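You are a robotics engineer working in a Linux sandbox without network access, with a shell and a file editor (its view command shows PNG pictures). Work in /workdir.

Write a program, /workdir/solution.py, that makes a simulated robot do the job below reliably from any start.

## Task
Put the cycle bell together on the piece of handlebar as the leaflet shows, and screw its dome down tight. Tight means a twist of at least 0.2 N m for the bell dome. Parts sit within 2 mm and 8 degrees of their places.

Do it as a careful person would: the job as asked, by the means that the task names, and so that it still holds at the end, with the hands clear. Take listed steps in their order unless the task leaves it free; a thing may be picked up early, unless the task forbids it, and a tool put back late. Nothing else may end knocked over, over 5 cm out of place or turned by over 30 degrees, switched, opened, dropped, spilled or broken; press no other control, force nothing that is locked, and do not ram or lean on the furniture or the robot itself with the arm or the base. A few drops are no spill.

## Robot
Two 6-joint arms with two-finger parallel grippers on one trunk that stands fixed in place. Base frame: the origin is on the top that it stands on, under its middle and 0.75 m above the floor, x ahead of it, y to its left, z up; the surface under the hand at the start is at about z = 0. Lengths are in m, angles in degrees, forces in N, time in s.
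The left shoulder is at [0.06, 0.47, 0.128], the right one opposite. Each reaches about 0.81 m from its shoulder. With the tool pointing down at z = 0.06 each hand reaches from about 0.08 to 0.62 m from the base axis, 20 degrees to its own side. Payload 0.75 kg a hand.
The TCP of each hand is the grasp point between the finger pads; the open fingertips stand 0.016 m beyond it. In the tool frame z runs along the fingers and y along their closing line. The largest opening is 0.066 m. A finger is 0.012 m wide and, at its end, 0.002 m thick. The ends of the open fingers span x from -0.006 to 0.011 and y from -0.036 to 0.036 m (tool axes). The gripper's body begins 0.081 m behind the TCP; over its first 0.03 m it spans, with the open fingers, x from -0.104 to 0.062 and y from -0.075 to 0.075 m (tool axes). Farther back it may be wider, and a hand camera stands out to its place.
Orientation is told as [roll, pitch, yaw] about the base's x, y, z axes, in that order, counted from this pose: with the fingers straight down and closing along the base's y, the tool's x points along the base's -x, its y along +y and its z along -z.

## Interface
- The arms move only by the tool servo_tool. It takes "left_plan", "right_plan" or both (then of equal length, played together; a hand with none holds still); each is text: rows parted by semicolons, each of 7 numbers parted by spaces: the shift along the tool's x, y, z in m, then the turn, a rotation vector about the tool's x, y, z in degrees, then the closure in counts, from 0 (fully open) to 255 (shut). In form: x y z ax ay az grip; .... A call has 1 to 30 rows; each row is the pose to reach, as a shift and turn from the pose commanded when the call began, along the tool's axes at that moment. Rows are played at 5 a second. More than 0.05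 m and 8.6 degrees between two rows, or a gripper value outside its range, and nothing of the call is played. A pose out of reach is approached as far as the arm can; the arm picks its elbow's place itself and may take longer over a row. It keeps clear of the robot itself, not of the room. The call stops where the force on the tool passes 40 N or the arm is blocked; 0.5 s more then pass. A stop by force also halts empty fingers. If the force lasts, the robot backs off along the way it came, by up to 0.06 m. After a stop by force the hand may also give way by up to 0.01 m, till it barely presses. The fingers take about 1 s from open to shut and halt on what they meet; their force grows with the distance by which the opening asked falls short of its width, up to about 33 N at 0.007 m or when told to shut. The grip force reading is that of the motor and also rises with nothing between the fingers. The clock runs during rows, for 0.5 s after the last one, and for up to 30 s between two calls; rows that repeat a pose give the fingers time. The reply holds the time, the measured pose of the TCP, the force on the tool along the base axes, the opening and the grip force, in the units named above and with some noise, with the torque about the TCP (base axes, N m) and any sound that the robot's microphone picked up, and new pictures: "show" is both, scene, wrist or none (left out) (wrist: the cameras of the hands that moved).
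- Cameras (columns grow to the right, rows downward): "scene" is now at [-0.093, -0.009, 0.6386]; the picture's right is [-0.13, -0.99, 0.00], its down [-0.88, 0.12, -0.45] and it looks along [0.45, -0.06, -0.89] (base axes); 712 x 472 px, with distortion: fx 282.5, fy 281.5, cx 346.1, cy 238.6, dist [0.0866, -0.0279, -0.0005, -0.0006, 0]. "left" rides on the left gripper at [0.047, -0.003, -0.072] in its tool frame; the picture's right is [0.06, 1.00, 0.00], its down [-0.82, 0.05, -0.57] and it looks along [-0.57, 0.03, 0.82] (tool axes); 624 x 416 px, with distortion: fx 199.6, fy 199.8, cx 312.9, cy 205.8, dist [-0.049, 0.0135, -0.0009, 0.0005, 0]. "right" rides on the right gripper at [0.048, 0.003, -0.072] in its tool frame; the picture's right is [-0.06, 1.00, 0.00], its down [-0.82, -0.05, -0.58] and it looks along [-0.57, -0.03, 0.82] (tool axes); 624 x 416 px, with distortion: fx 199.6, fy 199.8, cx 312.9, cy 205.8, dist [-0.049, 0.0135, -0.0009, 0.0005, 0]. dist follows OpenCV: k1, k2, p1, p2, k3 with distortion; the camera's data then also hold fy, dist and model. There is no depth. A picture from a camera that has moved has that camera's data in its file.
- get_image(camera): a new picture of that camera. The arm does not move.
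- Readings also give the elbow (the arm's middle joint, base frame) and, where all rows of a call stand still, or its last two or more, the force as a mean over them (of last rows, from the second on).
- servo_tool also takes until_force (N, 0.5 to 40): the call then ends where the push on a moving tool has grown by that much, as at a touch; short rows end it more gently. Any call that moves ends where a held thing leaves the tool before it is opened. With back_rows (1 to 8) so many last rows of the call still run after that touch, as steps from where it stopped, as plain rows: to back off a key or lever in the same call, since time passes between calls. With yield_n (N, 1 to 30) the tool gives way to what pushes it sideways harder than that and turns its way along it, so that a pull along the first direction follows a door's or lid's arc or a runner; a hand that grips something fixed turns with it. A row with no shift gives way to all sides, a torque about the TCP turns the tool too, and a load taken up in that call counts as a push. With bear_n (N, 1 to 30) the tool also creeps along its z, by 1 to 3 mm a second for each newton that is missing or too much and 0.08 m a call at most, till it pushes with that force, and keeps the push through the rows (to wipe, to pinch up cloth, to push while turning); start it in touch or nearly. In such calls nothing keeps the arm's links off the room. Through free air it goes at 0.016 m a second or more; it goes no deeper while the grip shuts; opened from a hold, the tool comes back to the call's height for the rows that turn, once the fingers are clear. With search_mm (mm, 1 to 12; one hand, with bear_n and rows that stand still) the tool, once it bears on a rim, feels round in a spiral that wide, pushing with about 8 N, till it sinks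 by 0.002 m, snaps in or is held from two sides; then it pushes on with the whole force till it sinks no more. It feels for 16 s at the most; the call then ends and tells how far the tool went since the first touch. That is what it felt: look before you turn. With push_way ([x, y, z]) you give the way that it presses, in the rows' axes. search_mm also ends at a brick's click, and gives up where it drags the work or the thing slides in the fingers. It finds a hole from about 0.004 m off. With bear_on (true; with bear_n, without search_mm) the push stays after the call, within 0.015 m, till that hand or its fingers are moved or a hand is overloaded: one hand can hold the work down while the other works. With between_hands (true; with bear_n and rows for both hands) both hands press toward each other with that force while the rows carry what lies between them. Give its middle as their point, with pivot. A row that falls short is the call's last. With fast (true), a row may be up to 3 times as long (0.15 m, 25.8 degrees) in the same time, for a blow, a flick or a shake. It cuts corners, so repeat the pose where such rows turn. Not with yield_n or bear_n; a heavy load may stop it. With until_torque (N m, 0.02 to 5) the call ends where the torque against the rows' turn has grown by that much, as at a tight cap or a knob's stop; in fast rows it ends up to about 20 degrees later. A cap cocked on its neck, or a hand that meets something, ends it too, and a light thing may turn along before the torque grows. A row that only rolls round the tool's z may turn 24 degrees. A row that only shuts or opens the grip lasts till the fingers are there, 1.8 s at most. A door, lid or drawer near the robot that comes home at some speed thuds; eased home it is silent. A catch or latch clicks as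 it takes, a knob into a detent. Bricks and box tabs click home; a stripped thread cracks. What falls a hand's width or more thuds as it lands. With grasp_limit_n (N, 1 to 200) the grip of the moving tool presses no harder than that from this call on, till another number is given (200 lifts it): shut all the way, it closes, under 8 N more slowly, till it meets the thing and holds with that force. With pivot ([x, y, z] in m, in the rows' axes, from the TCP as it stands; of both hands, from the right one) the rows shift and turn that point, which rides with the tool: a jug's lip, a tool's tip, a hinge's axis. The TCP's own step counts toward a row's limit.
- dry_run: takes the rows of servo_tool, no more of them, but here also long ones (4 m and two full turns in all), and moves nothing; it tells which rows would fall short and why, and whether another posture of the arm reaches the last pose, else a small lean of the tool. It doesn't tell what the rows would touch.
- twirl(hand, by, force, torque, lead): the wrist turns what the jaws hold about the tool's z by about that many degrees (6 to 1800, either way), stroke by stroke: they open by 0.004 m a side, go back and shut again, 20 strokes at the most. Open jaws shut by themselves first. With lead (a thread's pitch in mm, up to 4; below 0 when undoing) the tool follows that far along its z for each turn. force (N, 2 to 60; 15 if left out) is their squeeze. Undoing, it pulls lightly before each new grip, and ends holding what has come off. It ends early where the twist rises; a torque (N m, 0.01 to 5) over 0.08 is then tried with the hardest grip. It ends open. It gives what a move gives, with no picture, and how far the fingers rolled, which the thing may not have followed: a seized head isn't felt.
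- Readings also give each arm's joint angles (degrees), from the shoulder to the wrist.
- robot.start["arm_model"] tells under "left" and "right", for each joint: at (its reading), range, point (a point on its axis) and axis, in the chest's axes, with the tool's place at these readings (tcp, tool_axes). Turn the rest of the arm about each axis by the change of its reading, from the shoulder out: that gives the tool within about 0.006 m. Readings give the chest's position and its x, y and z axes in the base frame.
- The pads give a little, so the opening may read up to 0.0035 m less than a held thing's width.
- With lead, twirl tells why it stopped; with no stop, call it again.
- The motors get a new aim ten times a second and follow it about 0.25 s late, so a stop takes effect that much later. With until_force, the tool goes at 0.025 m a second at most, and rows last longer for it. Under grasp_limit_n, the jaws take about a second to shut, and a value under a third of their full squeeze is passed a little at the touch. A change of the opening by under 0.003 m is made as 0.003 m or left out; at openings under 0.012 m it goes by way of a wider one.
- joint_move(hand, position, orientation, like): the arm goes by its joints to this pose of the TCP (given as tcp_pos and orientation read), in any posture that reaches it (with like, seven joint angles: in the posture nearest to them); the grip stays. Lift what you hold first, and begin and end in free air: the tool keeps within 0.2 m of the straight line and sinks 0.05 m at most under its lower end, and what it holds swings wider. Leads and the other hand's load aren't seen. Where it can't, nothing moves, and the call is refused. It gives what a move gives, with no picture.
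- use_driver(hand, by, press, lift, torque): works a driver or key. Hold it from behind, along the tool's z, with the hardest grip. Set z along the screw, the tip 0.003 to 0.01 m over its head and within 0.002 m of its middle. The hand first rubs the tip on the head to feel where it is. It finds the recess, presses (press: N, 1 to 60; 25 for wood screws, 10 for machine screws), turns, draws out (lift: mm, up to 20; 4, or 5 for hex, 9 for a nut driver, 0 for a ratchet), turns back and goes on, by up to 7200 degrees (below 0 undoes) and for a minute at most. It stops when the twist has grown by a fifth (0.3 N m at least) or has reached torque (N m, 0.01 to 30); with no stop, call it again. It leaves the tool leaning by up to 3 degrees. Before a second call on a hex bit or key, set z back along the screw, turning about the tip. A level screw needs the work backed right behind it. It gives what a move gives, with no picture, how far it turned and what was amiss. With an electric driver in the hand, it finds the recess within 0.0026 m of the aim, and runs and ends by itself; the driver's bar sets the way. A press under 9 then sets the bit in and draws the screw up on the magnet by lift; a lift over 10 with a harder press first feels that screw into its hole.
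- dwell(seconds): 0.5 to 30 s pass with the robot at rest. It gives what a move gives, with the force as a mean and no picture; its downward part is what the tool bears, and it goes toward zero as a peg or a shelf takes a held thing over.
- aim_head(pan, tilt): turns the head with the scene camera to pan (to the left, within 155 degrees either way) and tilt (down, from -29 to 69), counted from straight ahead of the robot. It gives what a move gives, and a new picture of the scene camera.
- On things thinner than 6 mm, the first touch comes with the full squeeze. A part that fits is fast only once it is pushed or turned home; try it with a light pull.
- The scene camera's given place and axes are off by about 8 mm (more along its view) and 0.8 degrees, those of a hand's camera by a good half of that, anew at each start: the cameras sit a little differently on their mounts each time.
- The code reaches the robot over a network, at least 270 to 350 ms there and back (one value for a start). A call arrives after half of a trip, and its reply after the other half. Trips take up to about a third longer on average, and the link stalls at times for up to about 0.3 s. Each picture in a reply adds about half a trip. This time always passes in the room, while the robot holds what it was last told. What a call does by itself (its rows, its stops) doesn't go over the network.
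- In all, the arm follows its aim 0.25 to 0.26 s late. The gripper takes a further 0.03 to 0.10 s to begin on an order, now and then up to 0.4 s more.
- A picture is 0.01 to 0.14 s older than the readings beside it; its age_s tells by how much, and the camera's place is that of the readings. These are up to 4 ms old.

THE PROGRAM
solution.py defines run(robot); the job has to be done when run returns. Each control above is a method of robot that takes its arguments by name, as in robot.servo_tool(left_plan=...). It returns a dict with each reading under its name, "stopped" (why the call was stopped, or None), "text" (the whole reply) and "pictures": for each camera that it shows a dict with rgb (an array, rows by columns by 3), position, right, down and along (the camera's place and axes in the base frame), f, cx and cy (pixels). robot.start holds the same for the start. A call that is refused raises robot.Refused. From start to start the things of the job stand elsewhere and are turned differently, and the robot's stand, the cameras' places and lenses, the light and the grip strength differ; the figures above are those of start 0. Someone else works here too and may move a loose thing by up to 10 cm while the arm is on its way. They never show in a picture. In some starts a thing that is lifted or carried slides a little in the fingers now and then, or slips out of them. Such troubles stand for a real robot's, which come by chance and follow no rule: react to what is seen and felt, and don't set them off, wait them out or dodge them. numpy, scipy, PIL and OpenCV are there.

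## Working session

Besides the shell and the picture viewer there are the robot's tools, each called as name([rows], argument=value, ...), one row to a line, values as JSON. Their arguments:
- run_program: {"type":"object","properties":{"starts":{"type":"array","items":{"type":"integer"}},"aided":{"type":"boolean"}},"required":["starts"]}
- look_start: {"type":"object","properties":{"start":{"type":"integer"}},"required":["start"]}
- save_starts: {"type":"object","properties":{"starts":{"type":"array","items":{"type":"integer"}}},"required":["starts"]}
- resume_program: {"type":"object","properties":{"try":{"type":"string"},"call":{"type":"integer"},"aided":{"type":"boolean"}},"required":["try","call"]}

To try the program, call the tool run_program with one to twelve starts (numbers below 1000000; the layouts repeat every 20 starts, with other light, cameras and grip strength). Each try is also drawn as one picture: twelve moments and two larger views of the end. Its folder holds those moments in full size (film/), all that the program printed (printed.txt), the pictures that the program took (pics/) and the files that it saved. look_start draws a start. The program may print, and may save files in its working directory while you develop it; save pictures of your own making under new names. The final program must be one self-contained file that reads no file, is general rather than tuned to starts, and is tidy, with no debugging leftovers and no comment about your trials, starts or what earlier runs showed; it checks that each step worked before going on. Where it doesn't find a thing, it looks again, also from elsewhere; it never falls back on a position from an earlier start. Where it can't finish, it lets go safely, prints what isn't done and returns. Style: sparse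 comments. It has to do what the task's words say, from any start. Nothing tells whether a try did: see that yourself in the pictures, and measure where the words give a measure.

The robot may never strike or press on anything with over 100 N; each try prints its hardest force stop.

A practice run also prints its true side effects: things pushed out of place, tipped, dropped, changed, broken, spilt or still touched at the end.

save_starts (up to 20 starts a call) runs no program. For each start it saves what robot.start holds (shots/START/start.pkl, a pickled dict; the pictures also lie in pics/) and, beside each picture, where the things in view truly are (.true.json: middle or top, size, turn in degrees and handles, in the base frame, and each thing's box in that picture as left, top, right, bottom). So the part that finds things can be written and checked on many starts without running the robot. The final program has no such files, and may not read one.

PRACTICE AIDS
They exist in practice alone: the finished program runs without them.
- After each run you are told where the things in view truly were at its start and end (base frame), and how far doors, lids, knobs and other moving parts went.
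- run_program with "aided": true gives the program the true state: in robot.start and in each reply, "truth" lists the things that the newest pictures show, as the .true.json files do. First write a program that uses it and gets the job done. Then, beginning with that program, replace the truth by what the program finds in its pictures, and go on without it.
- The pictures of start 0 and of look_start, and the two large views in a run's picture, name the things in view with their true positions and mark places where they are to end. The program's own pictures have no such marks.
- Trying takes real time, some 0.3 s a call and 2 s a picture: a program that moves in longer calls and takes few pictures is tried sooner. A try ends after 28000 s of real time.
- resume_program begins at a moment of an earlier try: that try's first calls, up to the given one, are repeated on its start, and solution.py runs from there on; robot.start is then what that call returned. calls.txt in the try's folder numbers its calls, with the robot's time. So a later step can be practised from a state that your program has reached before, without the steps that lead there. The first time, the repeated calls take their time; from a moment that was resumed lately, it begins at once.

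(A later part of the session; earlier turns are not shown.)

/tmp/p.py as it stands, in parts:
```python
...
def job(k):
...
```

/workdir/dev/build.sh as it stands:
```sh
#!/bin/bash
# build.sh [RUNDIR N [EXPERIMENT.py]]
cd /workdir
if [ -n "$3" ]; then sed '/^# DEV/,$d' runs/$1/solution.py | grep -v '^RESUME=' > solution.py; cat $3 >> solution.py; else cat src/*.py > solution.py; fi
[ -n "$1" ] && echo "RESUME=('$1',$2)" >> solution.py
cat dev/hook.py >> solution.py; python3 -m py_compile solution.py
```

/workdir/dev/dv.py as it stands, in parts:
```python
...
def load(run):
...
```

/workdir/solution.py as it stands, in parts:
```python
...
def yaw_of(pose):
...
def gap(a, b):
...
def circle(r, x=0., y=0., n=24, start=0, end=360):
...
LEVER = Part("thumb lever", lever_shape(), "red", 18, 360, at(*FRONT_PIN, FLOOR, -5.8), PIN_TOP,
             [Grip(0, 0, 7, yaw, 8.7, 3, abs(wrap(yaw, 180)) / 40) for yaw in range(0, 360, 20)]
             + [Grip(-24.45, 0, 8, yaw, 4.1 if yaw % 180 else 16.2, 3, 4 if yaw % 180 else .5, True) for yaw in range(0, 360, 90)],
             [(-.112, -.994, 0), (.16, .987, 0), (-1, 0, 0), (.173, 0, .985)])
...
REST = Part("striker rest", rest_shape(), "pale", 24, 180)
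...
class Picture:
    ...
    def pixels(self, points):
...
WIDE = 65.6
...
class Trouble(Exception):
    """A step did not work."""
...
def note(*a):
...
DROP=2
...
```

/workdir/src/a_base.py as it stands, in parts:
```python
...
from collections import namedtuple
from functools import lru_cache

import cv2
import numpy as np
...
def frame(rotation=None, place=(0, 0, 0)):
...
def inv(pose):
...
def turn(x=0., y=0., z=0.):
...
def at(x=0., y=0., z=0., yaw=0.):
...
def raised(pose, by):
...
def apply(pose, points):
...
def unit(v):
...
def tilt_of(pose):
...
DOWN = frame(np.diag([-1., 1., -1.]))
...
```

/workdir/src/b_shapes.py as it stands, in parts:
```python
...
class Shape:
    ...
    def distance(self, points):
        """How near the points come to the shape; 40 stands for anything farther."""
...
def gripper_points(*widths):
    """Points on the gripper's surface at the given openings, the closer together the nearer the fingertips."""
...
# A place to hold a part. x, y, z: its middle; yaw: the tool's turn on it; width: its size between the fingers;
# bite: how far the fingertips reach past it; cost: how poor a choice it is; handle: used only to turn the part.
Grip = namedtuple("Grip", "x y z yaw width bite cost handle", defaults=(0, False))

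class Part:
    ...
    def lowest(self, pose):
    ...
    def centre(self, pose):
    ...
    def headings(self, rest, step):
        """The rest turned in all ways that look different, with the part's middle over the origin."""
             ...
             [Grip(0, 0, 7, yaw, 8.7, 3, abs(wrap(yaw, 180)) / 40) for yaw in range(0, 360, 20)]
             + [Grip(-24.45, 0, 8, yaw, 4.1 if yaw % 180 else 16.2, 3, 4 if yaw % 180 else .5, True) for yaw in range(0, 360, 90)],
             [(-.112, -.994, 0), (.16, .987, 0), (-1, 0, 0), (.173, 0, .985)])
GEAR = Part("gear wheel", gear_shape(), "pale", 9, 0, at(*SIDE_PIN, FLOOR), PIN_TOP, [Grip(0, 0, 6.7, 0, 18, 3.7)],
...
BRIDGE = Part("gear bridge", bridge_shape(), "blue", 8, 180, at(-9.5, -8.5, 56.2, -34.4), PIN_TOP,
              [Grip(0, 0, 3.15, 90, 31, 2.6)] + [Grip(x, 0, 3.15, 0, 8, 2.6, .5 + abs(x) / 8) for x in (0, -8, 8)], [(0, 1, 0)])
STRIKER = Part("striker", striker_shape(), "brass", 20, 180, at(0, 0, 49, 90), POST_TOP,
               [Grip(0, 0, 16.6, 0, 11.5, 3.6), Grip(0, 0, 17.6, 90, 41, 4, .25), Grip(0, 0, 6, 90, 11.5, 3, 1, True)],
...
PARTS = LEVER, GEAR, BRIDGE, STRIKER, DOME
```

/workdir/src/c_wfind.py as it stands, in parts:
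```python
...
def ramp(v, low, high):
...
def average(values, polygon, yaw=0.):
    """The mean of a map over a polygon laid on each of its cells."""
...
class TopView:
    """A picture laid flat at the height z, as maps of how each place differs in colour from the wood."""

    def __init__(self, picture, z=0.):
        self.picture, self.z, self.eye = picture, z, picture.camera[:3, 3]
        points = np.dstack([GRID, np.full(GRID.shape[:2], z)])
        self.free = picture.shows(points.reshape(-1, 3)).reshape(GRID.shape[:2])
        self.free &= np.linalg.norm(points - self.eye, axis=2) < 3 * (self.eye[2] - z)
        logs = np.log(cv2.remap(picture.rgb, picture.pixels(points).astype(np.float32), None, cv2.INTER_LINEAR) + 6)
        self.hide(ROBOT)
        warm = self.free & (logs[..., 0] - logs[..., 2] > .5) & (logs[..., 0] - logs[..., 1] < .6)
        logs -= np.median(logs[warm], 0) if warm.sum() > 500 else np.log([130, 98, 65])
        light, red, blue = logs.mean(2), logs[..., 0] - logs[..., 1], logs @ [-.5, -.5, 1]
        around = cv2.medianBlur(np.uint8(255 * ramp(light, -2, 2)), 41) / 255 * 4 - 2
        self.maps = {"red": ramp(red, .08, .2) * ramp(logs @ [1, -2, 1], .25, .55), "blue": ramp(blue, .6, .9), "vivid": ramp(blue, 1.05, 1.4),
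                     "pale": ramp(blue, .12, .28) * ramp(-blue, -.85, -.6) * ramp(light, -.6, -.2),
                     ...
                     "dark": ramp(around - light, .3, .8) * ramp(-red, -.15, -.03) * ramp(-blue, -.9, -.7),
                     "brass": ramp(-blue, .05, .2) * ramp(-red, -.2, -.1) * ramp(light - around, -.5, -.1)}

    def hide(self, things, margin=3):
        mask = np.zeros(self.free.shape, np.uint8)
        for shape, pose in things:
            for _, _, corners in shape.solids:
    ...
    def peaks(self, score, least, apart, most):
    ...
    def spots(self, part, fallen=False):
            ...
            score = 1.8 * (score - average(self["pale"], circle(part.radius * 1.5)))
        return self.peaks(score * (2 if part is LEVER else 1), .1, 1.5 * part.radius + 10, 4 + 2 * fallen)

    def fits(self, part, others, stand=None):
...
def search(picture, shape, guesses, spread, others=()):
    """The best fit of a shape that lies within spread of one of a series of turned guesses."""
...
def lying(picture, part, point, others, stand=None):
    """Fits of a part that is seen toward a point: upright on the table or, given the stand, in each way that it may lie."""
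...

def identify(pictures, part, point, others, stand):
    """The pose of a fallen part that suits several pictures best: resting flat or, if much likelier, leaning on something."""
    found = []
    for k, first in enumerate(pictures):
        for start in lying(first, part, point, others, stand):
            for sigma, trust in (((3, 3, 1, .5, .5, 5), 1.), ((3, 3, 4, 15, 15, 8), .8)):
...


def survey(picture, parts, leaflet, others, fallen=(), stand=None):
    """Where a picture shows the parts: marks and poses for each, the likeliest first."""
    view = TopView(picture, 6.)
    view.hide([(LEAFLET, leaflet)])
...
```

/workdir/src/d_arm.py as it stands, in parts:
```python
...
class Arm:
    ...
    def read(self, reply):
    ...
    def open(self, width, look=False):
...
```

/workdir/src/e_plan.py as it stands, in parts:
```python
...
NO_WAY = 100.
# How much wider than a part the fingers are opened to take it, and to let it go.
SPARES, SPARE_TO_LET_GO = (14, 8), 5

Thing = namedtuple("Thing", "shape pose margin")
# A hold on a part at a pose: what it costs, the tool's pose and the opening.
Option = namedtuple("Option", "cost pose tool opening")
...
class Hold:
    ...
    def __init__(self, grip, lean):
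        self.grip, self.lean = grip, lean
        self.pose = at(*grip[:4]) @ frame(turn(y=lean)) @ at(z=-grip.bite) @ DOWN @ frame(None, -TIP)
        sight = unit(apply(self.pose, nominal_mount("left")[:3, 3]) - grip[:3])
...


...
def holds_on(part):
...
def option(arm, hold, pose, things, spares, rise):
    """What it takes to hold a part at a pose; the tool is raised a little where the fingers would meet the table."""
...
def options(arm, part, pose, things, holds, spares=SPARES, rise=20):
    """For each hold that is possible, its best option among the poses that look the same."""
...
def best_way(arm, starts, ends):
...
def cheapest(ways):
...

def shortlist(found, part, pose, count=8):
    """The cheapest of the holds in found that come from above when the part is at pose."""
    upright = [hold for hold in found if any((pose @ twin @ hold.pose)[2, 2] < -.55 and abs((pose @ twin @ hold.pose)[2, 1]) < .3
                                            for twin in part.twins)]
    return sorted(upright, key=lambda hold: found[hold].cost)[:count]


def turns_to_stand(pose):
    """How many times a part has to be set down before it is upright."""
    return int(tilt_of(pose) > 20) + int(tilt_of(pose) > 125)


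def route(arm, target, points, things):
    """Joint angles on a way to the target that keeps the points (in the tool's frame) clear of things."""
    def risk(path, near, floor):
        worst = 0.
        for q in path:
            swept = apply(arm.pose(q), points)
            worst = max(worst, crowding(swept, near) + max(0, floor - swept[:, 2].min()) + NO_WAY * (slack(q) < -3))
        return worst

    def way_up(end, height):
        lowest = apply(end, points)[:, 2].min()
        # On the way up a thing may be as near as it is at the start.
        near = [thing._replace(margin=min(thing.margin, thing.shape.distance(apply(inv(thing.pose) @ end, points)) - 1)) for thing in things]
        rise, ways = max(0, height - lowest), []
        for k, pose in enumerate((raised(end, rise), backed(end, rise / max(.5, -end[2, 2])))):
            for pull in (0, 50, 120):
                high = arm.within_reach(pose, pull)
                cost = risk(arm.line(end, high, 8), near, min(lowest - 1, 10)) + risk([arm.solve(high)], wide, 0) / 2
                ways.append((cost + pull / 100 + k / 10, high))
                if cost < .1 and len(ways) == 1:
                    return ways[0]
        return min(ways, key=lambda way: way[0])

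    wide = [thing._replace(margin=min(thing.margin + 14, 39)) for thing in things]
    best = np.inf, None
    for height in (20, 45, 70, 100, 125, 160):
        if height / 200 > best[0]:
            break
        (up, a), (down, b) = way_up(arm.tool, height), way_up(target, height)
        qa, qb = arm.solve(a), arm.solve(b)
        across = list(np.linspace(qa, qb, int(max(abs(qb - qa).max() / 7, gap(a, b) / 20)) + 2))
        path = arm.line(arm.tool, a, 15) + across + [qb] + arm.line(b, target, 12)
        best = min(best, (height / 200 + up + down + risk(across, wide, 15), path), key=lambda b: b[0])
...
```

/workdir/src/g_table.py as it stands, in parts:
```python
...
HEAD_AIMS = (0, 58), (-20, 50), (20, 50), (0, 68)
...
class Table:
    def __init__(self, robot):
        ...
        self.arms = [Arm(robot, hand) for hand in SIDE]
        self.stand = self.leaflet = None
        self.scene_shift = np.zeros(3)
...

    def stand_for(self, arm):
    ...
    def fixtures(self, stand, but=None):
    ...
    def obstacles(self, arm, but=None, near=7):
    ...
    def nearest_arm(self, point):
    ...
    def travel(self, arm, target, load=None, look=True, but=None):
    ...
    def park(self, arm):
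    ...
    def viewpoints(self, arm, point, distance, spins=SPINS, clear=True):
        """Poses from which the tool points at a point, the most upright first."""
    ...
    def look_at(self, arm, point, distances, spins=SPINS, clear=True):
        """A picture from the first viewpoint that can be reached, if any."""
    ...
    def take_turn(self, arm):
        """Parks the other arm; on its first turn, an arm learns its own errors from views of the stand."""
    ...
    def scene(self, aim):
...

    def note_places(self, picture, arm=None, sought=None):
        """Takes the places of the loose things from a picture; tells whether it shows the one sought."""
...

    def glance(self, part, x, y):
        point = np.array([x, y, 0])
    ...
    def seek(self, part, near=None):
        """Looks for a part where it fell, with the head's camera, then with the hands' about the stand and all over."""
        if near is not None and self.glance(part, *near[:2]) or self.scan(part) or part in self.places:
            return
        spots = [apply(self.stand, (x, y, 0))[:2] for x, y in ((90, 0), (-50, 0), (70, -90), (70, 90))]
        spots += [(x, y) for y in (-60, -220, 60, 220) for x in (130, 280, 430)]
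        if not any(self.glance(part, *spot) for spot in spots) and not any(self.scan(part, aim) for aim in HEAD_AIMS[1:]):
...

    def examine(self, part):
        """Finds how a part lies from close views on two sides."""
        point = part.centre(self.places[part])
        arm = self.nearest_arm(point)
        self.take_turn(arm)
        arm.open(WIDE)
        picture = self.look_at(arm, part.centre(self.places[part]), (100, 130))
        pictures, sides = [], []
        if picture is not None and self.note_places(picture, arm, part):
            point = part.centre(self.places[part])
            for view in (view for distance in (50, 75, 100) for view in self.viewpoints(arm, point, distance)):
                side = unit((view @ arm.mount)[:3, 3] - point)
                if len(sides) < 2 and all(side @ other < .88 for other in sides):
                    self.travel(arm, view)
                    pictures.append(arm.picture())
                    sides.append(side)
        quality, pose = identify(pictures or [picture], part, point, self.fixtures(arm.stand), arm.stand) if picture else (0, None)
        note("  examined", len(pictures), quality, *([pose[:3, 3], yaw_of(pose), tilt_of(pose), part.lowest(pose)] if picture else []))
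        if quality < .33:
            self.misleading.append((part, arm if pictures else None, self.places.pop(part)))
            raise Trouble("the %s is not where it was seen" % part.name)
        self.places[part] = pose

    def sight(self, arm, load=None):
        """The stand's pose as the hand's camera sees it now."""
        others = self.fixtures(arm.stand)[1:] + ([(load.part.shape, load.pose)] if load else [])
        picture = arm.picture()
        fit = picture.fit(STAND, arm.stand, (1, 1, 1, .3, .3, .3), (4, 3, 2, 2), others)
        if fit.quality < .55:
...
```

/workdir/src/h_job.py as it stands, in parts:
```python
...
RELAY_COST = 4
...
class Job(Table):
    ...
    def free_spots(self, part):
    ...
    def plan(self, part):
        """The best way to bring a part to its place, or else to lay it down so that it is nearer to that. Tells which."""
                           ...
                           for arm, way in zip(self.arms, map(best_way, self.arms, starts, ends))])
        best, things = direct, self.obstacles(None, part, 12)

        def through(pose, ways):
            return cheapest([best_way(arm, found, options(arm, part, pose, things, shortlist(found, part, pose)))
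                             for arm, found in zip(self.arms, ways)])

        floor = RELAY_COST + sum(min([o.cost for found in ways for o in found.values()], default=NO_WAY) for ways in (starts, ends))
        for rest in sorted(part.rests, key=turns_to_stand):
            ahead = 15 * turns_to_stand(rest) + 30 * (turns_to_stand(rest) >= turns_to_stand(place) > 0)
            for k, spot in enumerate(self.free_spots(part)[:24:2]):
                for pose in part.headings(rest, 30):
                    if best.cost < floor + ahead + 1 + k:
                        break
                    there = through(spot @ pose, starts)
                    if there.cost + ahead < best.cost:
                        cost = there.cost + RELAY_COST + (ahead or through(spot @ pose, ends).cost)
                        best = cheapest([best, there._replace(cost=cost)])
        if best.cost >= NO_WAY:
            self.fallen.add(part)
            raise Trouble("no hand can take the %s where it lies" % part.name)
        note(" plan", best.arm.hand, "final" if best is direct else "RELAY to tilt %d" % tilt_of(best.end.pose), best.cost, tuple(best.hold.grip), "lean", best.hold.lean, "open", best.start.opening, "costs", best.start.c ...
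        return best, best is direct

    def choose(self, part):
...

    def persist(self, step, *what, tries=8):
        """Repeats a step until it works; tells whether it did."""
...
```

```bash
cd /workdir && f(){ awk '/DROP/{p=1} p' runs/024_start$1/notes.txt | grep -v "striker rest\|  sight\|refit\|   held\|  at \[" | grep -v "sees \($3\)" | sed 's/  */ /g' | cut -c1-170 | head -$2; }; f 206 32 "gear\|dome\|striker"; echo; f 209 22 "gear bridge\|dome\|striker"; echo; f 214 8 "gear wheel\|dome\|striker"; echo; f 216 8 "gear\|dome\|striker"
```

```text
[25] DROP thumb lever [300.18 -73.86 101.33] stand [271.65 -65.59]
[26] REPLY heard thud
[27] TROUBLE the right hand was stopped on its way
[30] ===== assemble thumb lever
[32] sees thumb lever 0.76 [345.04 -75. 9.93] 43.49 170.04 moved inf
[34] sees thumb lever 0.72 [344.94 -74.12 9.94] 43.77 170.04 moved 0.89
[37] examined 2 0.63 [344.4 -73.81 10.6 ] 42.74 169.27 0.65
[37] plan right RELAY to tilt 170 66.68 (-24.45, 0, 8, 0, 16.2, 3, 0.5, True) lean -180 open 30.20 costs 1.59 1.10 [119.43 0.83]
[45] width 16.00 23.00 miss [ 1.14 0.19 -1.48]
[50] down 0.12 0.12 169.39 [-0.8, 1.8, 6.3]
[55] sees thumb lever 0.62 [121.91 -0.38 9.94] 0.35 170.04 moved 0.28
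[58] examined 2 0.65 [121.46 -0.35 10.59] -0.69 169.73 0.66
[58] plan left RELAY to tilt 170 64.71 (0, 0, 7, 0, 8.7, 3, 0.0, False) lean -168 open 22.70 costs 0.23 0.48 [119.43 0.83]
[65] calib left [ 0.82 6.82 -1.05 1.74 1.55 -2.64] 0.77 359.91
[66] calib left [ 0.4 0.36 0.31 -0.14 0.1 0.05] 0.77 320.99
[68] calib left [-0.27 -0.27 0.07 -0.2 -0.22 0.07] 0.72 356.85
[69] calib left [0.27 0.23 0.02 0.07 0.14 0. ] 0.76 358.42
[69] stand [271.65 -65.59] -2.66 offsets [ 0. 0.45 -0.53 0.9 -1.97 -0.63] base [-11.52 4.55]
[75] width 7.70 22.60 miss [ 0.77 0.19 -0.08]
[79] down 0.09 0.26 169.99 [0.3, 1.0, 4.8]
[84] sees thumb lever 0.70 [118.15 1. 9.95] -0.56 170.04 moved 1.14
[86] examined 2 0.69 [118.88 1.31 10.56] -3.20 169.79 0.64
[86] plan left RELAY to tilt 170 64.70 (0, 0, 7, 0, 8.7, 3, 0.0, False) lean -168 open 22.70 costs 0.23 0.47 [119.43 0.83]
[92] width 7.70 22.90 miss [ 0.62 0.1 -0.4 ]
[96] down -0.40 -0.03 169.84 [-0.6, -0.1, 6.9]
[101] sees thumb lever 0.68 [118.86 1.94 9.95] -0.12 170.04 moved 0.49
[103] examined 2 0.69 [119.99 2.25 10.48] -3.27 169.81 0.56
[103] plan left RELAY to tilt 170 64.70 (0, 0, 7, 0, 8.7, 3, 0.0, False) lean -168 open 22.70 costs 0.23 0.47 [119.43 0.83]
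[110] width 7.70 22.60 miss [-0.01 0. -0.07]
[114] down 0.14 0.47 170.03 [0.4, -1.2, 8.0]
[119] sees thumb lever 0.70 [119.59 1.54 9.94] 0.79 170.04 moved 0.69
[121] examined 2 0.71 [120.14 1.68 10.88] -2.18 169.75 0.95

[64] DROP gear wheel [388.47 -32.19 104.9 ] stand [378.19 -13.08]
[66] TROUBLE the right hand was stopped on its way
[69] ===== assemble gear wheel
[72] sees gear wheel 0.36 [283.53 26.19 9.4 ] -166.10 90.00 moved inf
[77] sees gear wheel 0.36 [362.01 -6.94 57.79] -76.53 179.94 moved 85.19
[80] examined 2 0.25 [357.3 -29.67 56.83] 57.26 89.75 47.45
[80] TROUBLE the gear wheel is not where it was seen
[82] ===== assemble gear wheel
[85] sees gear wheel 0.36 [393.12 -77.12 3.8 ] -0.12 0.00 moved inf
[87] sees gear wheel 0.41 [637.2 272.65 2.65] 95.64 36.07 moved 426.51
[87] examined 0 0.41 [640.08 274.41 2.57] 103.53 36.08 -0.08
[87] plan left final 4.47 (0, 0, 6.7, 0, 18, 3.7, 0, False) lean -12 open 32 costs 1.22 3.25 [378.17 -28.08]
[91] TROUBLE the gear wheel has moved
[93] ===== assemble gear wheel
[95] sees gear wheel 0.34 [345.38 -82.87 9.4 ] 2.27 90.00 moved 463.13
[97] sees gear wheel 0.56 [364.6 42.13 2.64] 178.77 36.07 moved 126.46
[100] examined 2 0.29 [358.79 47.91 10.92] 92.41 84.45 1.92
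[100] TROUBLE the gear wheel is not where it was seen
[102] ===== assemble gear wheel
[105] sees gear wheel 0.35 [345.35 -82.89 9.4 ] 1.96 90.00 moved inf
[107] sees gear wheel 0.33 [654.28 276.87 2.66] 94.24 36.07 moved 474.20
[107] examined 0 0.45 [653.33 276.58 2.69] 88.54 36.07 0.04

[98] DROP gear bridge [ 329.86 -112.45 117.37] stand [322.19 -70.6 ]
[100] TROUBLE the right hand was stopped on its way
[101] ===== assemble gear bridge
[103] sees gear bridge 0.51 [397.07 -37.22 4. ] -135.77 90.00 moved inf
[105] sees gear bridge 0.53 [399.35 -38.26 4. ] -134.84 90.00 moved 2.50
[108] examined 2 0.44 [399.22 -37.92 3.25] -135.82 90.00 -0.78
[108] TROUBLE no hand can take the gear bridge where it lies
[110] ===== assemble gear bridge

[23] DROP thumb lever [434.13 -84.16 105.28] stand [ 374.9 -120.79]
[24] REPLY heard thud
[25] TROUBLE the right hand was stopped on its way
[28] ===== assemble thumb lever
[31] sees thumb lever 0.60 [481.32 -79.31 4.32] 134.87 90.00 moved inf
[33] sees thumb lever 0.65 [481.49 -78.06 4.29] 134.88 90.00 moved 1.27
[36] examined 2 0.63 [481.6 -78.55 3.13] 135.17 89.61 -1.21
[36] TROUBLE no hand can take the thumb lever where it lies
```

```bash
cd /workdir && cat > /tmp/d.py <<'E'
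exec(open('/workdir/dev/dv.py').read())
import re
ims=[]
for k in (209,214,206,203):
    s,l=load('024_start%d'%k); n=int(re.search(r'\[(\d+)\] DROP',open(f'runs/024_start{k}/notes.txt').read())[1])
    sc=[(i,r['pictures']['scene']['rgb']) for i,(_,_,r) in enumerate(l) if 'scene' in r.get('pictures',{})]
    a=[p for i,p in sc if i<n][-1]; b=[p for i,p in sc if i>n][0]
    d=np.abs(cv2.GaussianBlur(a.astype('f4')-b,(0,0),1)).max(2)
    ims.append(np.hstack([b[60:400,130:590],np.dstack([np.clip(d*6,0,255).astype('u1')]*3)[60:400,130:590]]))
cv2.imwrite('/tmp/d.png',np.vstack([np.hstack(ims[:2]),np.hstack(ims[2:])])[...,::-1])
E
python3 /tmp/d.py
```

```text
(no output)
```

View /tmp/d.png

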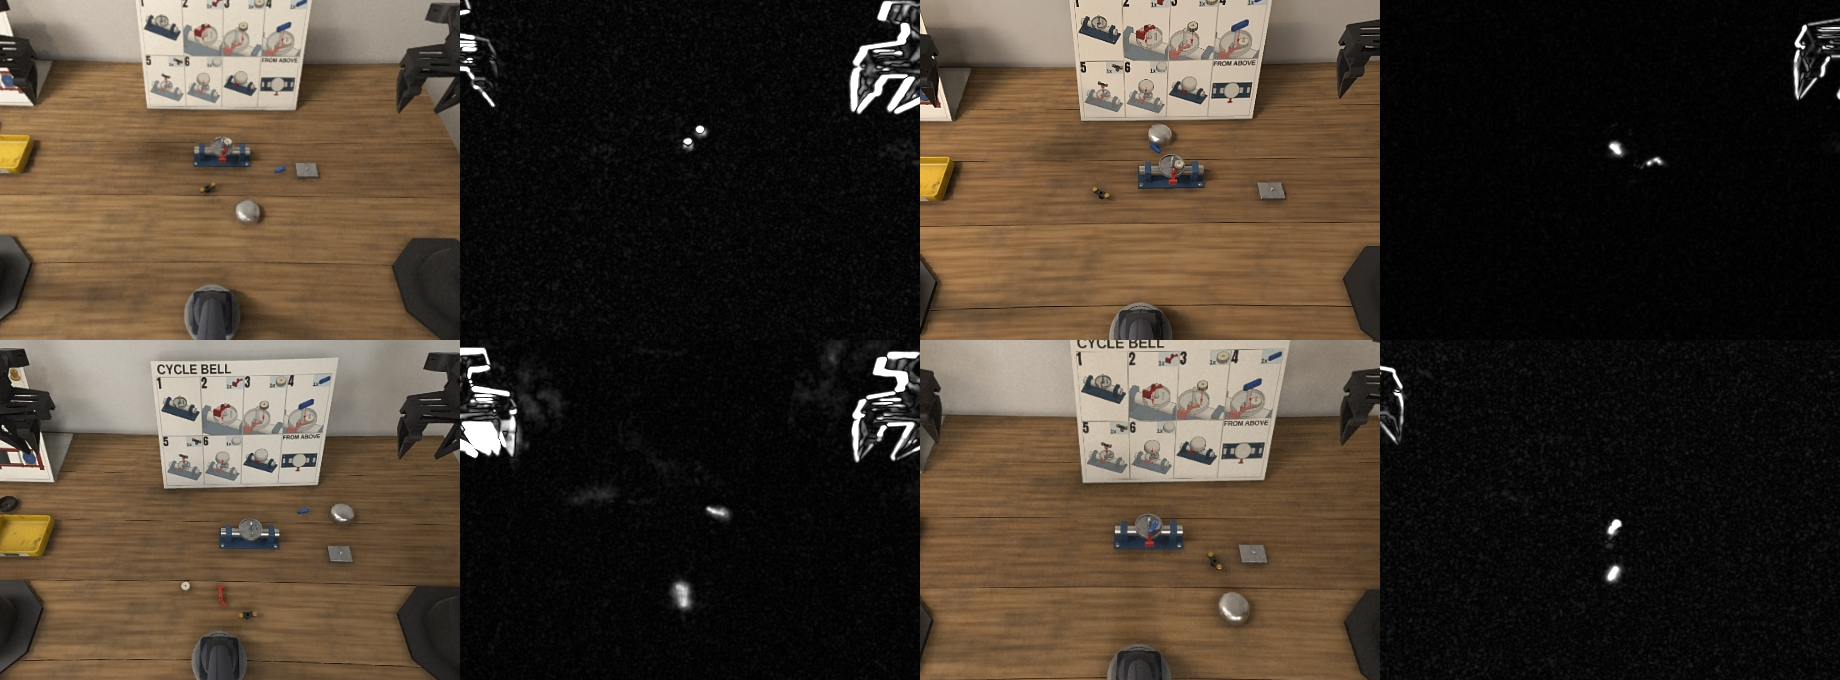

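```bash
cd /workdir && cp -r src /tmp/src_v2 && python3 - <<'E'
p='src/b_shapes.py'; s=open(p).read()
s=s.replace('''# bite: how far the fingertips reach past it; cost: how poor a choice it is; handle: used only to turn the part.
Grip = namedtuple("Grip", "x y z yaw width bite cost handle", defaults=(0, False))''','''# bite: how far the fingertips reach past it; cost: how poor a choice it is; handle: not used to mount the part;
# roll: 90 where the fingers close on the part's top and bottom.
Grip = namedtuple("Grip", "x y z yaw width bite cost handle roll", defaults=(0, False, 0))''')
s=s.replace('''             + [Grip(-24.45, 0, 8, yaw, 4.1 if yaw % 180 else 16.2, 3, 4 if yaw % 180 else .5, True) for yaw in range(0, 360, 90)],
''','''             + [Grip(-24.45, 0, 8, yaw, 16.2, 3, .5, True) for yaw in (0, 180)]
             + [Grip(-24.45, y, 10.5, yaw, 4.1, 3, 4, True) for yaw in (90, 270) for y in (-4, 4)],
''')
s=s.replace('''[Grip(0, 0, 3.15, 90, 31, 2.6)] + [Grip(x, 0, 3.15, 0, 8, 2.6, .5 + abs(x) / 8) for x in (0, -8, 8)], [(0, 1, 0)])''','''[Grip(0, 0, 3.15, 90, 31, 2.6)] + [Grip(x, 0, 3.15, 0, 8, 2.6, .5 + abs(x) / 8) for x in (0, -8, 8)]
              + [Grip(x, 0, 3.15, 0, 6.3, 3, 2, True, 90) for x in (0, -9, 9)], [(0, 1, 0)])''')
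open(p,'w').write(s)
p='src/e_plan.py'; s=open(p).read()
s=s.replace("self.pose = at(*grip[:4]) @ frame(turn(y=lean)) @","self.pose = at(*grip[:4]) @ frame(turn(x=grip.roll) @ turn(y=lean)) @")
a=s.index('def shortlist'); b=s.index('def turns_to_stand')
s=s[:a]+'''def lay_down(arm, part, pose, things, starts):
    """Options to lay a part down with the likeliest of the holds in starts. Where the hand would lean
    too far, the part is let go a little tipped and settles by itself."""
    ways, found = [], {}
    for hold, twin in product(starts, part.twins):
        tool = pose @ twin @ hold.pose
        lean = np.degrees(np.arctan2(tool[2, 0], -tool[2, 2]))
        tip = np.clip(lean, -44, 36) - lean
        if abs(tip) < 25 and abs(tool[2, 1]) < .3:
            ways.append((abs(tip) / 3, hold, tool @ frame(turn(y=tip)) @ inv(hold.pose)))
    likeliest = list(dict.fromkeys(hold for _, hold, _ in sorted(ways, key=lambda way: way[0] + starts[way[1]].cost)))[:8]
    for extra, hold, tipped in ways:
        if hold in likeliest:
            end = option(arm, hold, raised(tipped, part.lowest(pose) - part.lowest(tipped)), things, SPARES, 20)
            if end.cost < NO_WAY and (hold not in found or end.cost + extra < found[hold].cost):
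                found[hold] = end._replace(cost=end.cost + extra)
    return found


'''+s[b:]
open(p,'w').write(s)
p='src/a_base.py'; s=open(p).read()
s=s.replace("from functools import lru_cache\n","from functools import lru_cache\nfrom itertools import product\n")
open(p,'w').write(s)
E
sed -n '/def plan/,/return best, best/p' src/h_job.py >/dev/null; cat > /tmp/t.py <<'E'
exec(open('/workdir/dev/dv.py').read())
for l in (-40,40):
    tool=frame(turn(y=l))@DOWN; lean=np.degrees(np.arctan2(tool[2,0],-tool[2,2])); t2=tool@frame(turn(y=10))
    print(l,lean,np.degrees(np.arctan2(t2[2,0],-t2[2,2])),apply(tool,gripper_points(20))[:,2].min()+15.7*np.cos(np.radians(l)))
E
python3 /tmp/t.py
```

```text
-40 -40.0 -29.999999999999996 -5.399415921366931
40 40.0 50.0 -1.1570176974357693
```

```bash
cd /workdir && python3 - <<'E'
p='src/e_plan.py'; s=open(p).read()
s=s.replace("ways.append((abs(tip) / 3, hold,","ways.append((abs(tip) / 3 + hold.grip.cost + hold.failures, hold,")
open(p,'w').write(s)
p='src/h_job.py'; s=open(p).read()
s=s.replace('''            return cheapest([best_way(arm, found, options(arm, part, pose, things, shortlist(found, part, pose)))
                             for arm, found in zip(self.arms, ways)])''','''            return cheapest([best_way(arm, found, lay_down(arm, part, pose, things, found)) for arm, found in zip(self.arms, ways)])''')
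open(p,'w').write(s)
E
cat > /tmp/q.py <<'E'
exec(open('/tmp/p.py').read().split("def one")[0])
def chain(J,q):
    s=''
    for it in range(5):
        try: w,fin=J.plan(q)
        except Trouble: return s+'NONE'
        s+='%s%.0f g%d%s l%d'%(w.arm.hand[0].upper(),w.cost,w.hold.grip.yaw,'h'*w.hold.grip.handle+'r'*(w.hold.grip.roll>0),w.hold.lean); w.arm.stand=J.stand
        if fin: return s
        p=w.end.pose; rest=max(q.rests,key=lambda r:r[2,:3]@p[2,:3]); ax=np.cross(p[:3,:3]@rest[2,:3],[0,0,1.])
        c=q.centre(p); p2=frame(turn(*unit(ax)*np.degrees(np.arcsin(min(1,np.linalg.norm(ax))))))@p; p2=at(*(c-q.centre(p2))[:2])@p2
        J.places[q]=raised(p2,-q.lowest(p2)); s+=' >t%d(%d) '%(tilt_of(p2),tilt_of(p))
    return s+'LOOP'
def one(a):
    qi,ri,seed=a; rng=np.random.default_rng(seed*100+qi*10+ri); k=rng.integers(20); J=job(k); q=PARTS[qi]; t0=time.time()
    for o in PARTS[:qi]: del J.places[o]; J.seated[o]=o.goal
    while True:
        p=at(*(J.places[q][:2,3]+rng.normal(0,40,2)),0,rng.uniform(0,360))@q.rests[ri]
        if min(t.shape.distance(apply(inv(t.pose)@p,q.shape.skin)) for t in J.obstacles(None,q))>0: break
    J.places[q]=p; rel=(p-J.stand)[:2,3]
    return '%s t%d (%d,%d) rel(%d,%d): %s %.0fs'%(q.name[:7],tilt_of(p),*p[:2,3],*rel,chain(J,q),time.time()-t0)
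if __name__=='__main__':
    print([len(holds_on(p)) for p in PARTS])
    with Pool(2) as Q: print('\n'.join(Q.map(one,[(qi,ri,s) for qi in range(4) for ri in range(1,len(PARTS[qi].rests)) for s in range(4)],1)))
E
time OMP_NUM_THREADS=1 python3 /tmp/q.py
```

```text
[276, 30, 210, 77, 30]
thumb l t90 (481,143) rel(106,163): L21 g90h l48 >t0(12) L2 g0 l-12 9s
thumb l t90 (345,-71) rel(70,-1): R58 g90h l96 >t90(90) R58 g90h l96 >t90(90) R58 g90h l96 >t90(90) R58 g90h l96 >t90(90) R58 g90h l96 >t90(90) LOOP 18s
thumb l t90 (383,-18) rel(58,-48): L26 g90h l60 >t0(24) L2 g180 l0 6s
thumb l t90 (204,17) rel(-170,-12): R20 g90h l36 >t0(0) R3 g0 l-12 10s
thumb l t90 (489,-86) rel(114,33): L18 g270h l36 >t0(0) R3 g180 l0 4s
thumb l t90 (340,56) rel(-34,26): R23 g270h l36 >t0(0) R3 g0 l-12 7s
thumb l t90 (232,75) rel(-42,95): R35 g270h l60 >t0(24) R2 g180 l0 6s
thumb l t90 (484,-165) rel(109,-45): R34 g270h l60 >t0(24) R2 g180 l0 4s
thumb l t90 (408,-52) rel(33,67): L18 g160 l-60 >t0(15) R3 g180 l0 4s
thumb l t90 (214,257) rel(-10,227): L52 g0h l84 >t90(90) R53 g0h l84 >t90(90) R53 g0h l84 >t90(90) R53 g0h l84 >t90(90) R53 g0h l84 >t90(90) LOOP 12s
thumb l t90 (344,-48) rel(69,21): R10 g0 l36 >t0(0) R2 g180 l0 4s
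thumb l t90 (235,-17) rel(-139,-47): R10 g0 l36 >t0(0) R3 g0 l-12 3s
thumb l t170 (196,162) rel(-128,232): R31 g0h l144 >t90(108) R10 g0 l36 >t0(0) R2 g180 l0 11s
thumb l t170 (225,70) rel(-99,140): R32 g0h l144 >t90(108) R10 g0 l36 >t0(0) R2 g180 l0 12s
thumb l t170 (209,185) rel(-115,255): R31 g0h l144 >t90(108) R10 g0 l36 >t0(0) R2 g180 l0 11s
thumb l t170 (179,236) rel(-145,206): L31 g0h l144 >t90(108) L10 g0 l36 >t0(0) L2 g180 l0 11s
gear wh t36 (392,66) rel(67,36): L7 g0 l36 >t0(0) L1 g0 l0 6s
gear wh t36 (430,-64) rel(55,-44): R5 g0 l36 1s
gear wh t36 (335,15) rel(60,35): R4 g0 l24 2s
gear wh t36 (177,77) rel(-97,147): R3 g0 l12 2s
gear wh t90 (431,24) rel(106,44): R52 g0 l-108 >t90(90) R5 g0 l36 16s
gear wh t90 (348,61) rel(73,81): L26 g0 l60 >t0(24) L1 g0 l0 14s
gear wh t90 (144,198) rel(-230,218): R7 g0 l36 2s
gear wh t90 (171,193) rel(-203,213): L12 g0 l48 >t0(12) R2 g0 l0 9s
gear wh t179 (278,102) rel(-96,122): R27 g0 l132 >t179(96) L26 g0 l132 >t179(96) L27 g0 l132 >t179(96) L27 g0 l132 >t179(96) L27 g0 l132 >t179(96) LOOP 41s
gear wh t179 (261,66) rel(-63,36): L27 g0 l132 >t179(96) R27 g0 l132 >t179(96) R27 g0 l132 >t179(96) R27 g0 l132 >t179(96) R27 g0 l132 >t179(96) LOOP 46s
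gear wh t179 (271,75) rel(-3,95): L26 g0 l132 >t179(96) L27 g0 l132 >t179(96) L27 g0 l132 >t179(96) L27 g0 l132 >t179(96) L27 g0 l132 >t179(96) LOOP 47s
gear wh t179 (197,59) rel(-77,129): R27 g0 l132 >t179(96) L27 g0 l132 >t179(96) L27 g0 l132 >t179(96) L27 g0 l132 >t179(96) L27 g0 l132 >t179(96) LOOP 45s
gear br t90 (418,-286) rel(143,-216): R18 g90 l36 >t0(0) R3 g90 l0 5s
gear br t90 (420,-33) rel(95,-63): R23 g90 l60 >t0(24) R3 g90 l0 5s
gear br t90 (451,-153) rel(76,-183): R51 g90 l-108 >t90(90) R17 g90 l-60 >t0(15) L4 g90 l0 9s
gear br t90 (478,-182) rel(103,-212): R51 g90 l-108 >t90(90) R17 g90 l-60 >t0(15) L4 g90 l0 9s
striker t90 (294,-13) rel(69,6): L53 g90h l84 >t0(90) L4 g90 l0 6s
striker t90 (325,-10) rel(-49,9): L11 g90 l36 3s
striker t90 (469,50) rel(94,20): L55 g90h l-96 >t90(90) R18 g90 l-60 >t0(15) L2 g90 l0 12s
striker t90 (387,173) rel(62,143): L16 g90 l-60 >t0(15) L2 g90 l0 5s
striker t179 (340,121) rel(-34,141): R27 g90h l132 >t179(96) R28 g90 l-144 >t90(100) L11 g90 l36 12s
striker t179 (318,56) rel(-56,76): L27 g90h l132 >t179(96) L27 g90h l132 >t179(96) L27 g90h l132 >t179(96) L27 g90h l132 >t179(96) L27 g90h l132 >t179(96) LOOP 20s
striker t179 (415,-116) rel(90,-96): R28 g90h l-144 >t90(100) L18 g90 l-48 >t0(4) R2 g90 l0 15s
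striker t179 (485,9) rel(110,-20): L50 g90h l-156 >t90(111) R50 g90 l-84 >t90(90) R16 g90 l-60 >t0(15) L2 g90 l0 11s
real	4m3.218s
user	7m40.557s
sys	0m0.170s
```

```bash
cd /workdir && python3 - <<'E'
p='src/e_plan.py'; s=open(p).read()
a=s.index('def lay_down'); b=s.index('def route')
s=s[:a]+'''def turns_to_stand(pose):
    """How many times a part has to be set down before it is upright."""
    return int(tilt_of(pose) > 20) + int(tilt_of(pose) > 125)


def tipping(tool):
    """How far a tool has to turn about its closing line not to lean too far over the table."""
    lean = np.degrees(np.arctan2(tool[2, 0], -tool[2, 2]))
    return np.clip(lean, -44, 36) - lean if abs(tool[2, 1]) < .3 else 90.


def laying_down(arm, part, pose, things, starts):
    """Options to lay a part down with the likeliest of the holds in starts; let go a little tipped, it settles by itself."""
    ways, found = [], {}
    for hold, twin in product(starts, part.twins):
        tool = pose @ twin @ hold.pose
        tip = tipping(tool)
        if abs(tip) < MOST_TIPPED:
            ways.append((abs(tip) / 3 + hold.grip.cost + hold.failures, hold, tool @ frame(turn(y=tip)) @ inv(hold.pose)))
    likeliest = list(dict.fromkeys(hold for _, hold, _ in sorted(ways, key=lambda way: way[0] + starts[way[1]].cost)))[:8]
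    for extra, hold, tipped in ways:
        if hold in likeliest:
            end = option(arm, hold, raised(tipped, -part.lowest(tipped)), things, SPARES, 20)
            if end.cost < NO_WAY and (hold not in found or end.cost + extra < found[hold].cost):
                found[hold] = end._replace(cost=end.cost + extra)
    return found


@lru_cache(None)
def righting_holds(part, turns):
    """The holds in which a part can be laid down so that it needs fewer turns, with a guess at their cost."""
    poses = [rest @ twin for rest in part.rests if turns_to_stand(rest) < turns for twin in part.twins]
    tips = {hold: min(abs(tipping(pose @ hold.pose)) for pose in poses) for hold in holds_on(part)}
    return {hold: Option(15 * turns + tip / 3, None, None, 0) for hold, tip in tips.items() if tip < MOST_TIPPED}


'''+s[b:]
s=s.replace("SPARES, SPARE_TO_LET_GO = (14, 8), 5\n","SPARES, SPARE_TO_LET_GO = (14, 8), 5\nMOST_TIPPED = 25\n")
open(p,'w').write(s)
p='src/h_job.py'; s=open(p).read()
a=s.index('        def through(pose, ways):'); b=s.index('        if best.cost >= NO_WAY:\n            self.fallen.add(part)')
s=s[:a]+'''        for rest in sorted(part.rests, key=turns_to_stand):
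            turns = turns_to_stand(rest)
            goals = [righting_holds(part, turns)] * 2 if turns else ends
            goals = [{hold: found[hold] for hold in shortlist(found, part, rest)} for found in goals]
            floor = RELAY_COST + sum(min([o.cost for found in ways for o in found.values()], default=NO_WAY) for ways in (starts, goals))
            for k, spot in enumerate(self.free_spots(part)[:24:2]):
                for pose in part.headings(rest, 30):
                    if best.cost < floor + 1 + k:
                        break
                    there = cheapest([best_way(arm, found, laying_down(arm, part, spot @ pose, things, found))
                                      for arm, found in zip(self.arms, starts)])
                    if there.cost + 15 * turns < best.cost:
                        onward = cheapest([best_way(arm, options(arm, part, spot @ pose, things, found), found)
                                           for arm, found in zip(self.arms, goals)])
                        best = cheapest([best, there._replace(cost=there.cost + RELAY_COST + onward.cost)])
'''+s[b:]
s=s.replace("best, things = direct, self.obstacles(None, part, 12)\n\n        for rest","best, things = direct, self.obstacles(None, part, 12)\n        for rest")
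open(p,'w').write(s)
p='src/e_plan.py'; s=open(p).read()
s=s.replace('''def turns_to_stand(pose):''','''def shortlist(found, part, pose, count=8):
    """The cheapest of the holds in found that come from above when the part is at pose."""
    upright = [hold for hold in found if any(abs(tipping(pose @ twin @ hold.pose)) < 7 for twin in part.twins)]
    return sorted(upright, key=lambda hold: found[hold].cost + hold.grip.cost)[:count]


def turns_to_stand(pose):''')
open(p,'w').write(s)
p='/tmp/q.py'; s=open(p).read()
s=s.replace("rest=max(q.rests,key=","rest=max([r@t for r in q.rests for t in q.twins],key=")
open(p,'w').write(s)
E
time OMP_NUM_THREADS=1 python3 /tmp/q.py
```

```text
[276, 30, 210, 77, 30]
thumb l t90 (481,143) rel(106,163): L21 g90h l48 >t0(12) L2 g0 l-12 7s
thumb l t90 (345,-71) rel(70,-1): R37 g90h l96 >t90(90) R18 g90h l36 >t0(0) R2 g180 l0 18s
thumb l t90 (383,-18) rel(58,-48): L26 g90h l60 >t0(24) L2 g180 l0 5s
thumb l t90 (204,17) rel(-170,-12): R20 g90h l36 >t0(0) R3 g0 l-12 9s
thumb l t90 (489,-86) rel(114,33): L18 g270h l36 >t0(0) R3 g180 l0 4s
thumb l t90 (340,56) rel(-34,26): R23 g270h l36 >t0(0) R3 g0 l-12 6s
thumb l t90 (232,75) rel(-42,95): R35 g270h l60 >t0(24) R2 g180 l0 13s
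thumb l t90 (484,-165) rel(109,-45): R34 g270h l60 >t0(24) R2 g180 l0 7s
thumb l t90 (408,-52) rel(33,67): L18 g160 l-60 >t0(15) R3 g180 l0 4s
thumb l t90 (214,257) rel(-10,227): L26 g0h l96 >t90(90) R10 g0 l36 >t0(0) R2 g180 l0 11s
thumb l t90 (344,-48) rel(69,21): R10 g0 l36 >t0(0) R2 g180 l0 4s
thumb l t90 (235,-17) rel(-139,-47): R10 g0 l36 >t0(0) R3 g0 l-12 3s
thumb l t170 (196,162) rel(-128,232): L34 g0h l144 >t90(108) L10 g0 l36 >t0(0) R3 g180 l0 14s
thumb l t170 (225,70) rel(-99,140): L35 g0h l144 >t90(108) L10 g0 l36 >t0(0) R3 g180 l0 16s
thumb l t170 (209,185) rel(-115,255): R34 g0h l144 >t90(108) R10 g0 l36 >t0(0) R2 g180 l0 17s
thumb l t170 (179,236) rel(-145,206): L34 g0h l144 >t90(108) L10 g0 l36 >t0(0) L2 g180 l0 13s
gear wh t36 (392,66) rel(67,36): L7 g0 l36 >t0(0) L1 g0 l0 5s
gear wh t36 (430,-64) rel(55,-44): R5 g0 l36 1s
gear wh t36 (335,15) rel(60,35): R4 g0 l24 2s
gear wh t36 (177,77) rel(-97,147): R3 g0 l12 1s
gear wh t90 (431,24) rel(106,44): R25 g0 l-108 >t90(90) L9 g0 l36 >t0(0) R1 g0 l0 40s
gear wh t90 (348,61) rel(73,81): L23 g0 l72 >t36(36) R4 g0 l24 26s
gear wh t90 (144,198) rel(-230,218): R7 g0 l36 2s
gear wh t90 (171,193) rel(-203,213): L12 g0 l48 >t0(12) R2 g0 l0 9s
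gear wh t179 (278,102) rel(-96,122): R31 g0 l132 >t90(96) R6 g0 l36 24s
gear wh t179 (261,66) rel(-63,36): L30 g0 l132 >t90(96) R7 g0 l36 30s
gear wh t179 (271,75) rel(-3,95): L30 g0 l132 >t90(96) L9 g0 l36 >t0(0) L1 g0 l0 30s
gear wh t179 (197,59) rel(-77,129): L30 g0 l132 >t90(96) L9 g0 l36 >t0(0) R2 g0 l0 29s
gear br t90 (418,-286) rel(143,-216): R18 g90 l36 >t0(0) R3 g90 l0 5s
gear br t90 (420,-33) rel(95,-63): R23 g90 l60 >t0(24) R3 g90 l0 6s
gear br t90 (451,-153) rel(76,-183): R24 g90 l96 >t90(90) R13 g90 l36 >t0(0) L4 g90 l0 9s
gear br t90 (478,-182) rel(103,-212): R24 g90 l96 >t90(90) R13 g90 l36 >t0(0) L4 g90 l0 9s
striker t90 (294,-13) rel(69,6): L27 g90h l-96 >t90(90) L10 g90 l36 10s
striker t90 (325,-10) rel(-49,9): L11 g90 l36 3s
striker t90 (469,50) rel(94,20): L29 g90h l-96 >t90(90) L10 g90 l36 10s
striker t90 (387,173) rel(62,143): L16 g90 l-60 >t0(15) L2 g90 l0 5s
striker t179 (340,121) rel(-34,141): L31 g90h l132 >t90(96) L10 g90 l36 13s
striker t179 (318,56) rel(-56,76): L31 g90h l132 >t90(96) L10 g90 l36 11s
striker t179 (415,-116) rel(90,-96): R32 g90h l-144 >t90(100) R10 g90 l36 12s
striker t179 (485,9) rel(110,-20): R41 g0 l156 >t179(179) L31 g90h l132 >t90(96) R10 g90 l36 22s
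real	4m0.851s
user	7m42.462s
sys	0m0.304s
```

```bash
cd /workdir && python3 - <<'E'
p='src/c_wfind.py'; s=open(p).read()
s=s.replace('''    """A picture laid flat at the height z, as maps of how each place differs in colour from the wood."""

    def __init__(self, picture, z=0.):''','''    """A picture laid flat at the height z, as maps of how each place differs from the wood, and from an earlier picture."""

    def __init__(self, picture, z=0., earlier=None):''')
s=s.replace('''        logs = np.log(cv2.remap(picture.rgb, picture.pixels(points).astype(np.float32), None, cv2.INTER_LINEAR) + 6)
''','''        pixels = picture.pixels(points).astype(np.float32)
        logs = np.log(cv2.remap(picture.rgb, pixels, None, cv2.INTER_LINEAR) + 6)
''')
s=s.replace('''ramp(light - around, -.5, -.1)}
''','''ramp(light - around, -.5, -.1)}
        if earlier is not None:
            change = abs(cv2.GaussianBlur(picture.rgb - earlier.rgb, (0, 0), 1)).max(2)
            self.maps["changed"] = ramp(cv2.remap(change, pixels, None, cv2.INTER_LINEAR), 8, 25)
''')
s=s.replace('''        return self.peaks(score * (2 if part is LEVER else 1), .1, 1.5 * part.radius + 10, 4 + 2 * fallen)
''','''        elif part is LEVER:
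            score = 2 * score
        if fallen and "changed" in self.maps:
            blob = average(self["changed"], circle(part.radius / 2 + 4)) - average(self["changed"], circle(2 * part.radius + 15))
            score = np.maximum(.4 * np.minimum(score, 1), 1.5 * blob)
        return self.peaks(score, .1, 1.5 * part.radius + 10, 4 + 2 * fallen)
''')
s=s.replace('''def identify(pictures, part, point, others, stand):
    """The pose of a fallen part that suits several pictures best: resting flat or, if much likelier, leaning on something."""
    found = []
    for k, first in enumerate(pictures):
        for start in lying(first, part, point, others, stand):''','''def identify(pictures, part, points, others, stand):
    """The pose of a fallen part near one of the points that suits the pictures best: flat or, if much likelier, leaning."""
    found = []
    for k, point in product(range(len(pictures)), points):
        for start in lying(pictures[k], part, point, others, stand):''')
s=s.replace('''def survey(picture, parts, leaflet, others, fallen=(), stand=None):''','''def survey(picture, parts, leaflet, others, fallen, stand, earlier):''')
s=s.replace("view = TopView(picture, 6.)","view = TopView(picture, 6., earlier)")
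open(p,'w').write(s)

p='src/g_table.py'; s=open(p).read()
s=s.replace("self.stand = self.leaflet = None","self.stand = self.leaflet = self.overview = None")
a=s.index('    def note_places'); b=s.index('    def glance')
s=s[:a]+'''    def note_places(self, picture, arm=None, sought=None, earlier=None):
        """Takes the places of the loose things from a picture; tells whether it shows the one sought."""
        stand, shown = self.stand_for(arm), []
        loose = [part for part in (*PARTS, REST) if part not in self.seated]
        for part, found in survey(picture, loose, self.leaflet, self.fixtures(stand), self.fallen, stand, earlier).items():
            for mark, pose in found:
                moved = gap(pose, self.places[part]) if part in self.places else np.inf
                least = .17 if arm is None or moved < 30 else .25 if part is sought else .5
                if part in self.fallen:
                    least = max(least, .26 if arm is None else .35 if gap(pose, picture.camera) < 220 else .7)
                if mark > least and not any(p is part and (by is arm or by is not None) and gap(pose, place) < 15 for p, by, place in self.misleading):
                    note("  sees", part.name, mark, pose[:3, 3], yaw_of(pose), tilt_of(pose), "moved", moved) if moved > 3 or part is sought else None
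                    self.places[part] = pose
                    shown.append(part)
                    break
        return sought in shown

    def scan(self, part, aim=HEAD_AIMS[0]):
        """Looks with the head's camera; a fallen part shows by what has changed since it was taken."""
        for arm in self.arms:
            self.park(arm)
        picture, usual = self.scene(aim), aim == HEAD_AIMS[0]
        if usual and part not in self.fallen:
            self.overview = picture
        leaflet = TopView(picture).leaflet()
        self.leaflet = self.leaflet if leaflet is None else leaflet
        return self.note_places(picture, sought=part, earlier=self.overview if usual and picture is not self.overview else None)

'''+s[b:]
s=s.replace('''        """Looks for a part where it fell, with the head's camera, then with the hands' about the stand and all over."""
        if near is not None and self.glance(part, *near[:2]) or self.scan(part) or part in self.places:
            return
        spots = [apply(self.stand, (x, y, 0))[:2] for x, y in ((90, 0), (-50, 0), (70, -90), (70, 90))]
''','''        """Looks for a part with the head's camera, then with the hands': where it fell, about the stand and all over."""
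        if self.scan(part) or part in self.places:
            return
        spots = [] if near is None else [near[:2]]
        spots += [apply(self.stand, (x, y, 0))[:2] for x, y in ((90, 0), (-50, 0), (70, -90), (70, 90))]
''')
a=s.index('    def examine'); b=s.index('    def sight')
s=s[:a]+'''    def examine(self, part):
        """Finds how a part lies, from above and then from close views on two sides."""
        arm = self.nearest_arm(part.centre(self.places[part]))
        self.take_turn(arm)
        arm.open(WIDE)
        place, others, quality = self.places[part], self.fixtures(arm.stand), 0.
        picture = self.look_at(arm, part.centre(place), (100, 130))
        if picture is not None:
            self.note_places(picture, arm)
            quality, pose = identify([picture], part, [part.centre(place), part.centre(self.places[part])], others, arm.stand)
            note("  first look", quality, pose[:3, 3], yaw_of(pose), tilt_of(pose), part.lowest(pose))
        if quality > .25:
            self.places[part], point, pictures, sides = pose, part.centre(pose), [], []
            for view in (view for distance in (50, 75, 100) for view in self.viewpoints(arm, point, distance)):
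                side = unit((view @ arm.mount)[:3, 3] - point)
                if len(sides) < 2 and all(side @ other < .88 for other in sides):
                    self.travel(arm, view)
                    pictures.append(arm.picture())
                    sides.append(side)
            quality, pose = identify(pictures or [picture], part, [point], others, arm.stand)
            note("  examined", len(pictures), quality, pose[:3, 3], yaw_of(pose), tilt_of(pose), part.lowest(pose))
        if quality < .33:
            self.misleading.append((part, None if picture is None else arm, place))
            del self.places[part]
            raise Trouble("the %s is not where it was seen" % part.name)
        self.places[part] = pose

'''+s[b:]
open(p,'w').write(s)
p='src/h_job.py'; s=open(p).read()
s=s.replace("def persist(self, step, *what, tries=8):","def persist(self, step, *what, tries=10):")
open(p,'w').write(s)
E
grep -n "survey\|identify" /tmp/f.py dev/*.py | head; dev/build.sh; echo "DROP=2" >> solution.py; cat dev/drop.py >> solution.py
```

```text
/tmp/f.py:8:    F=survey(p,P.values(),L,O[1:]); F={n:F[q] for n,q in P.items()}
```

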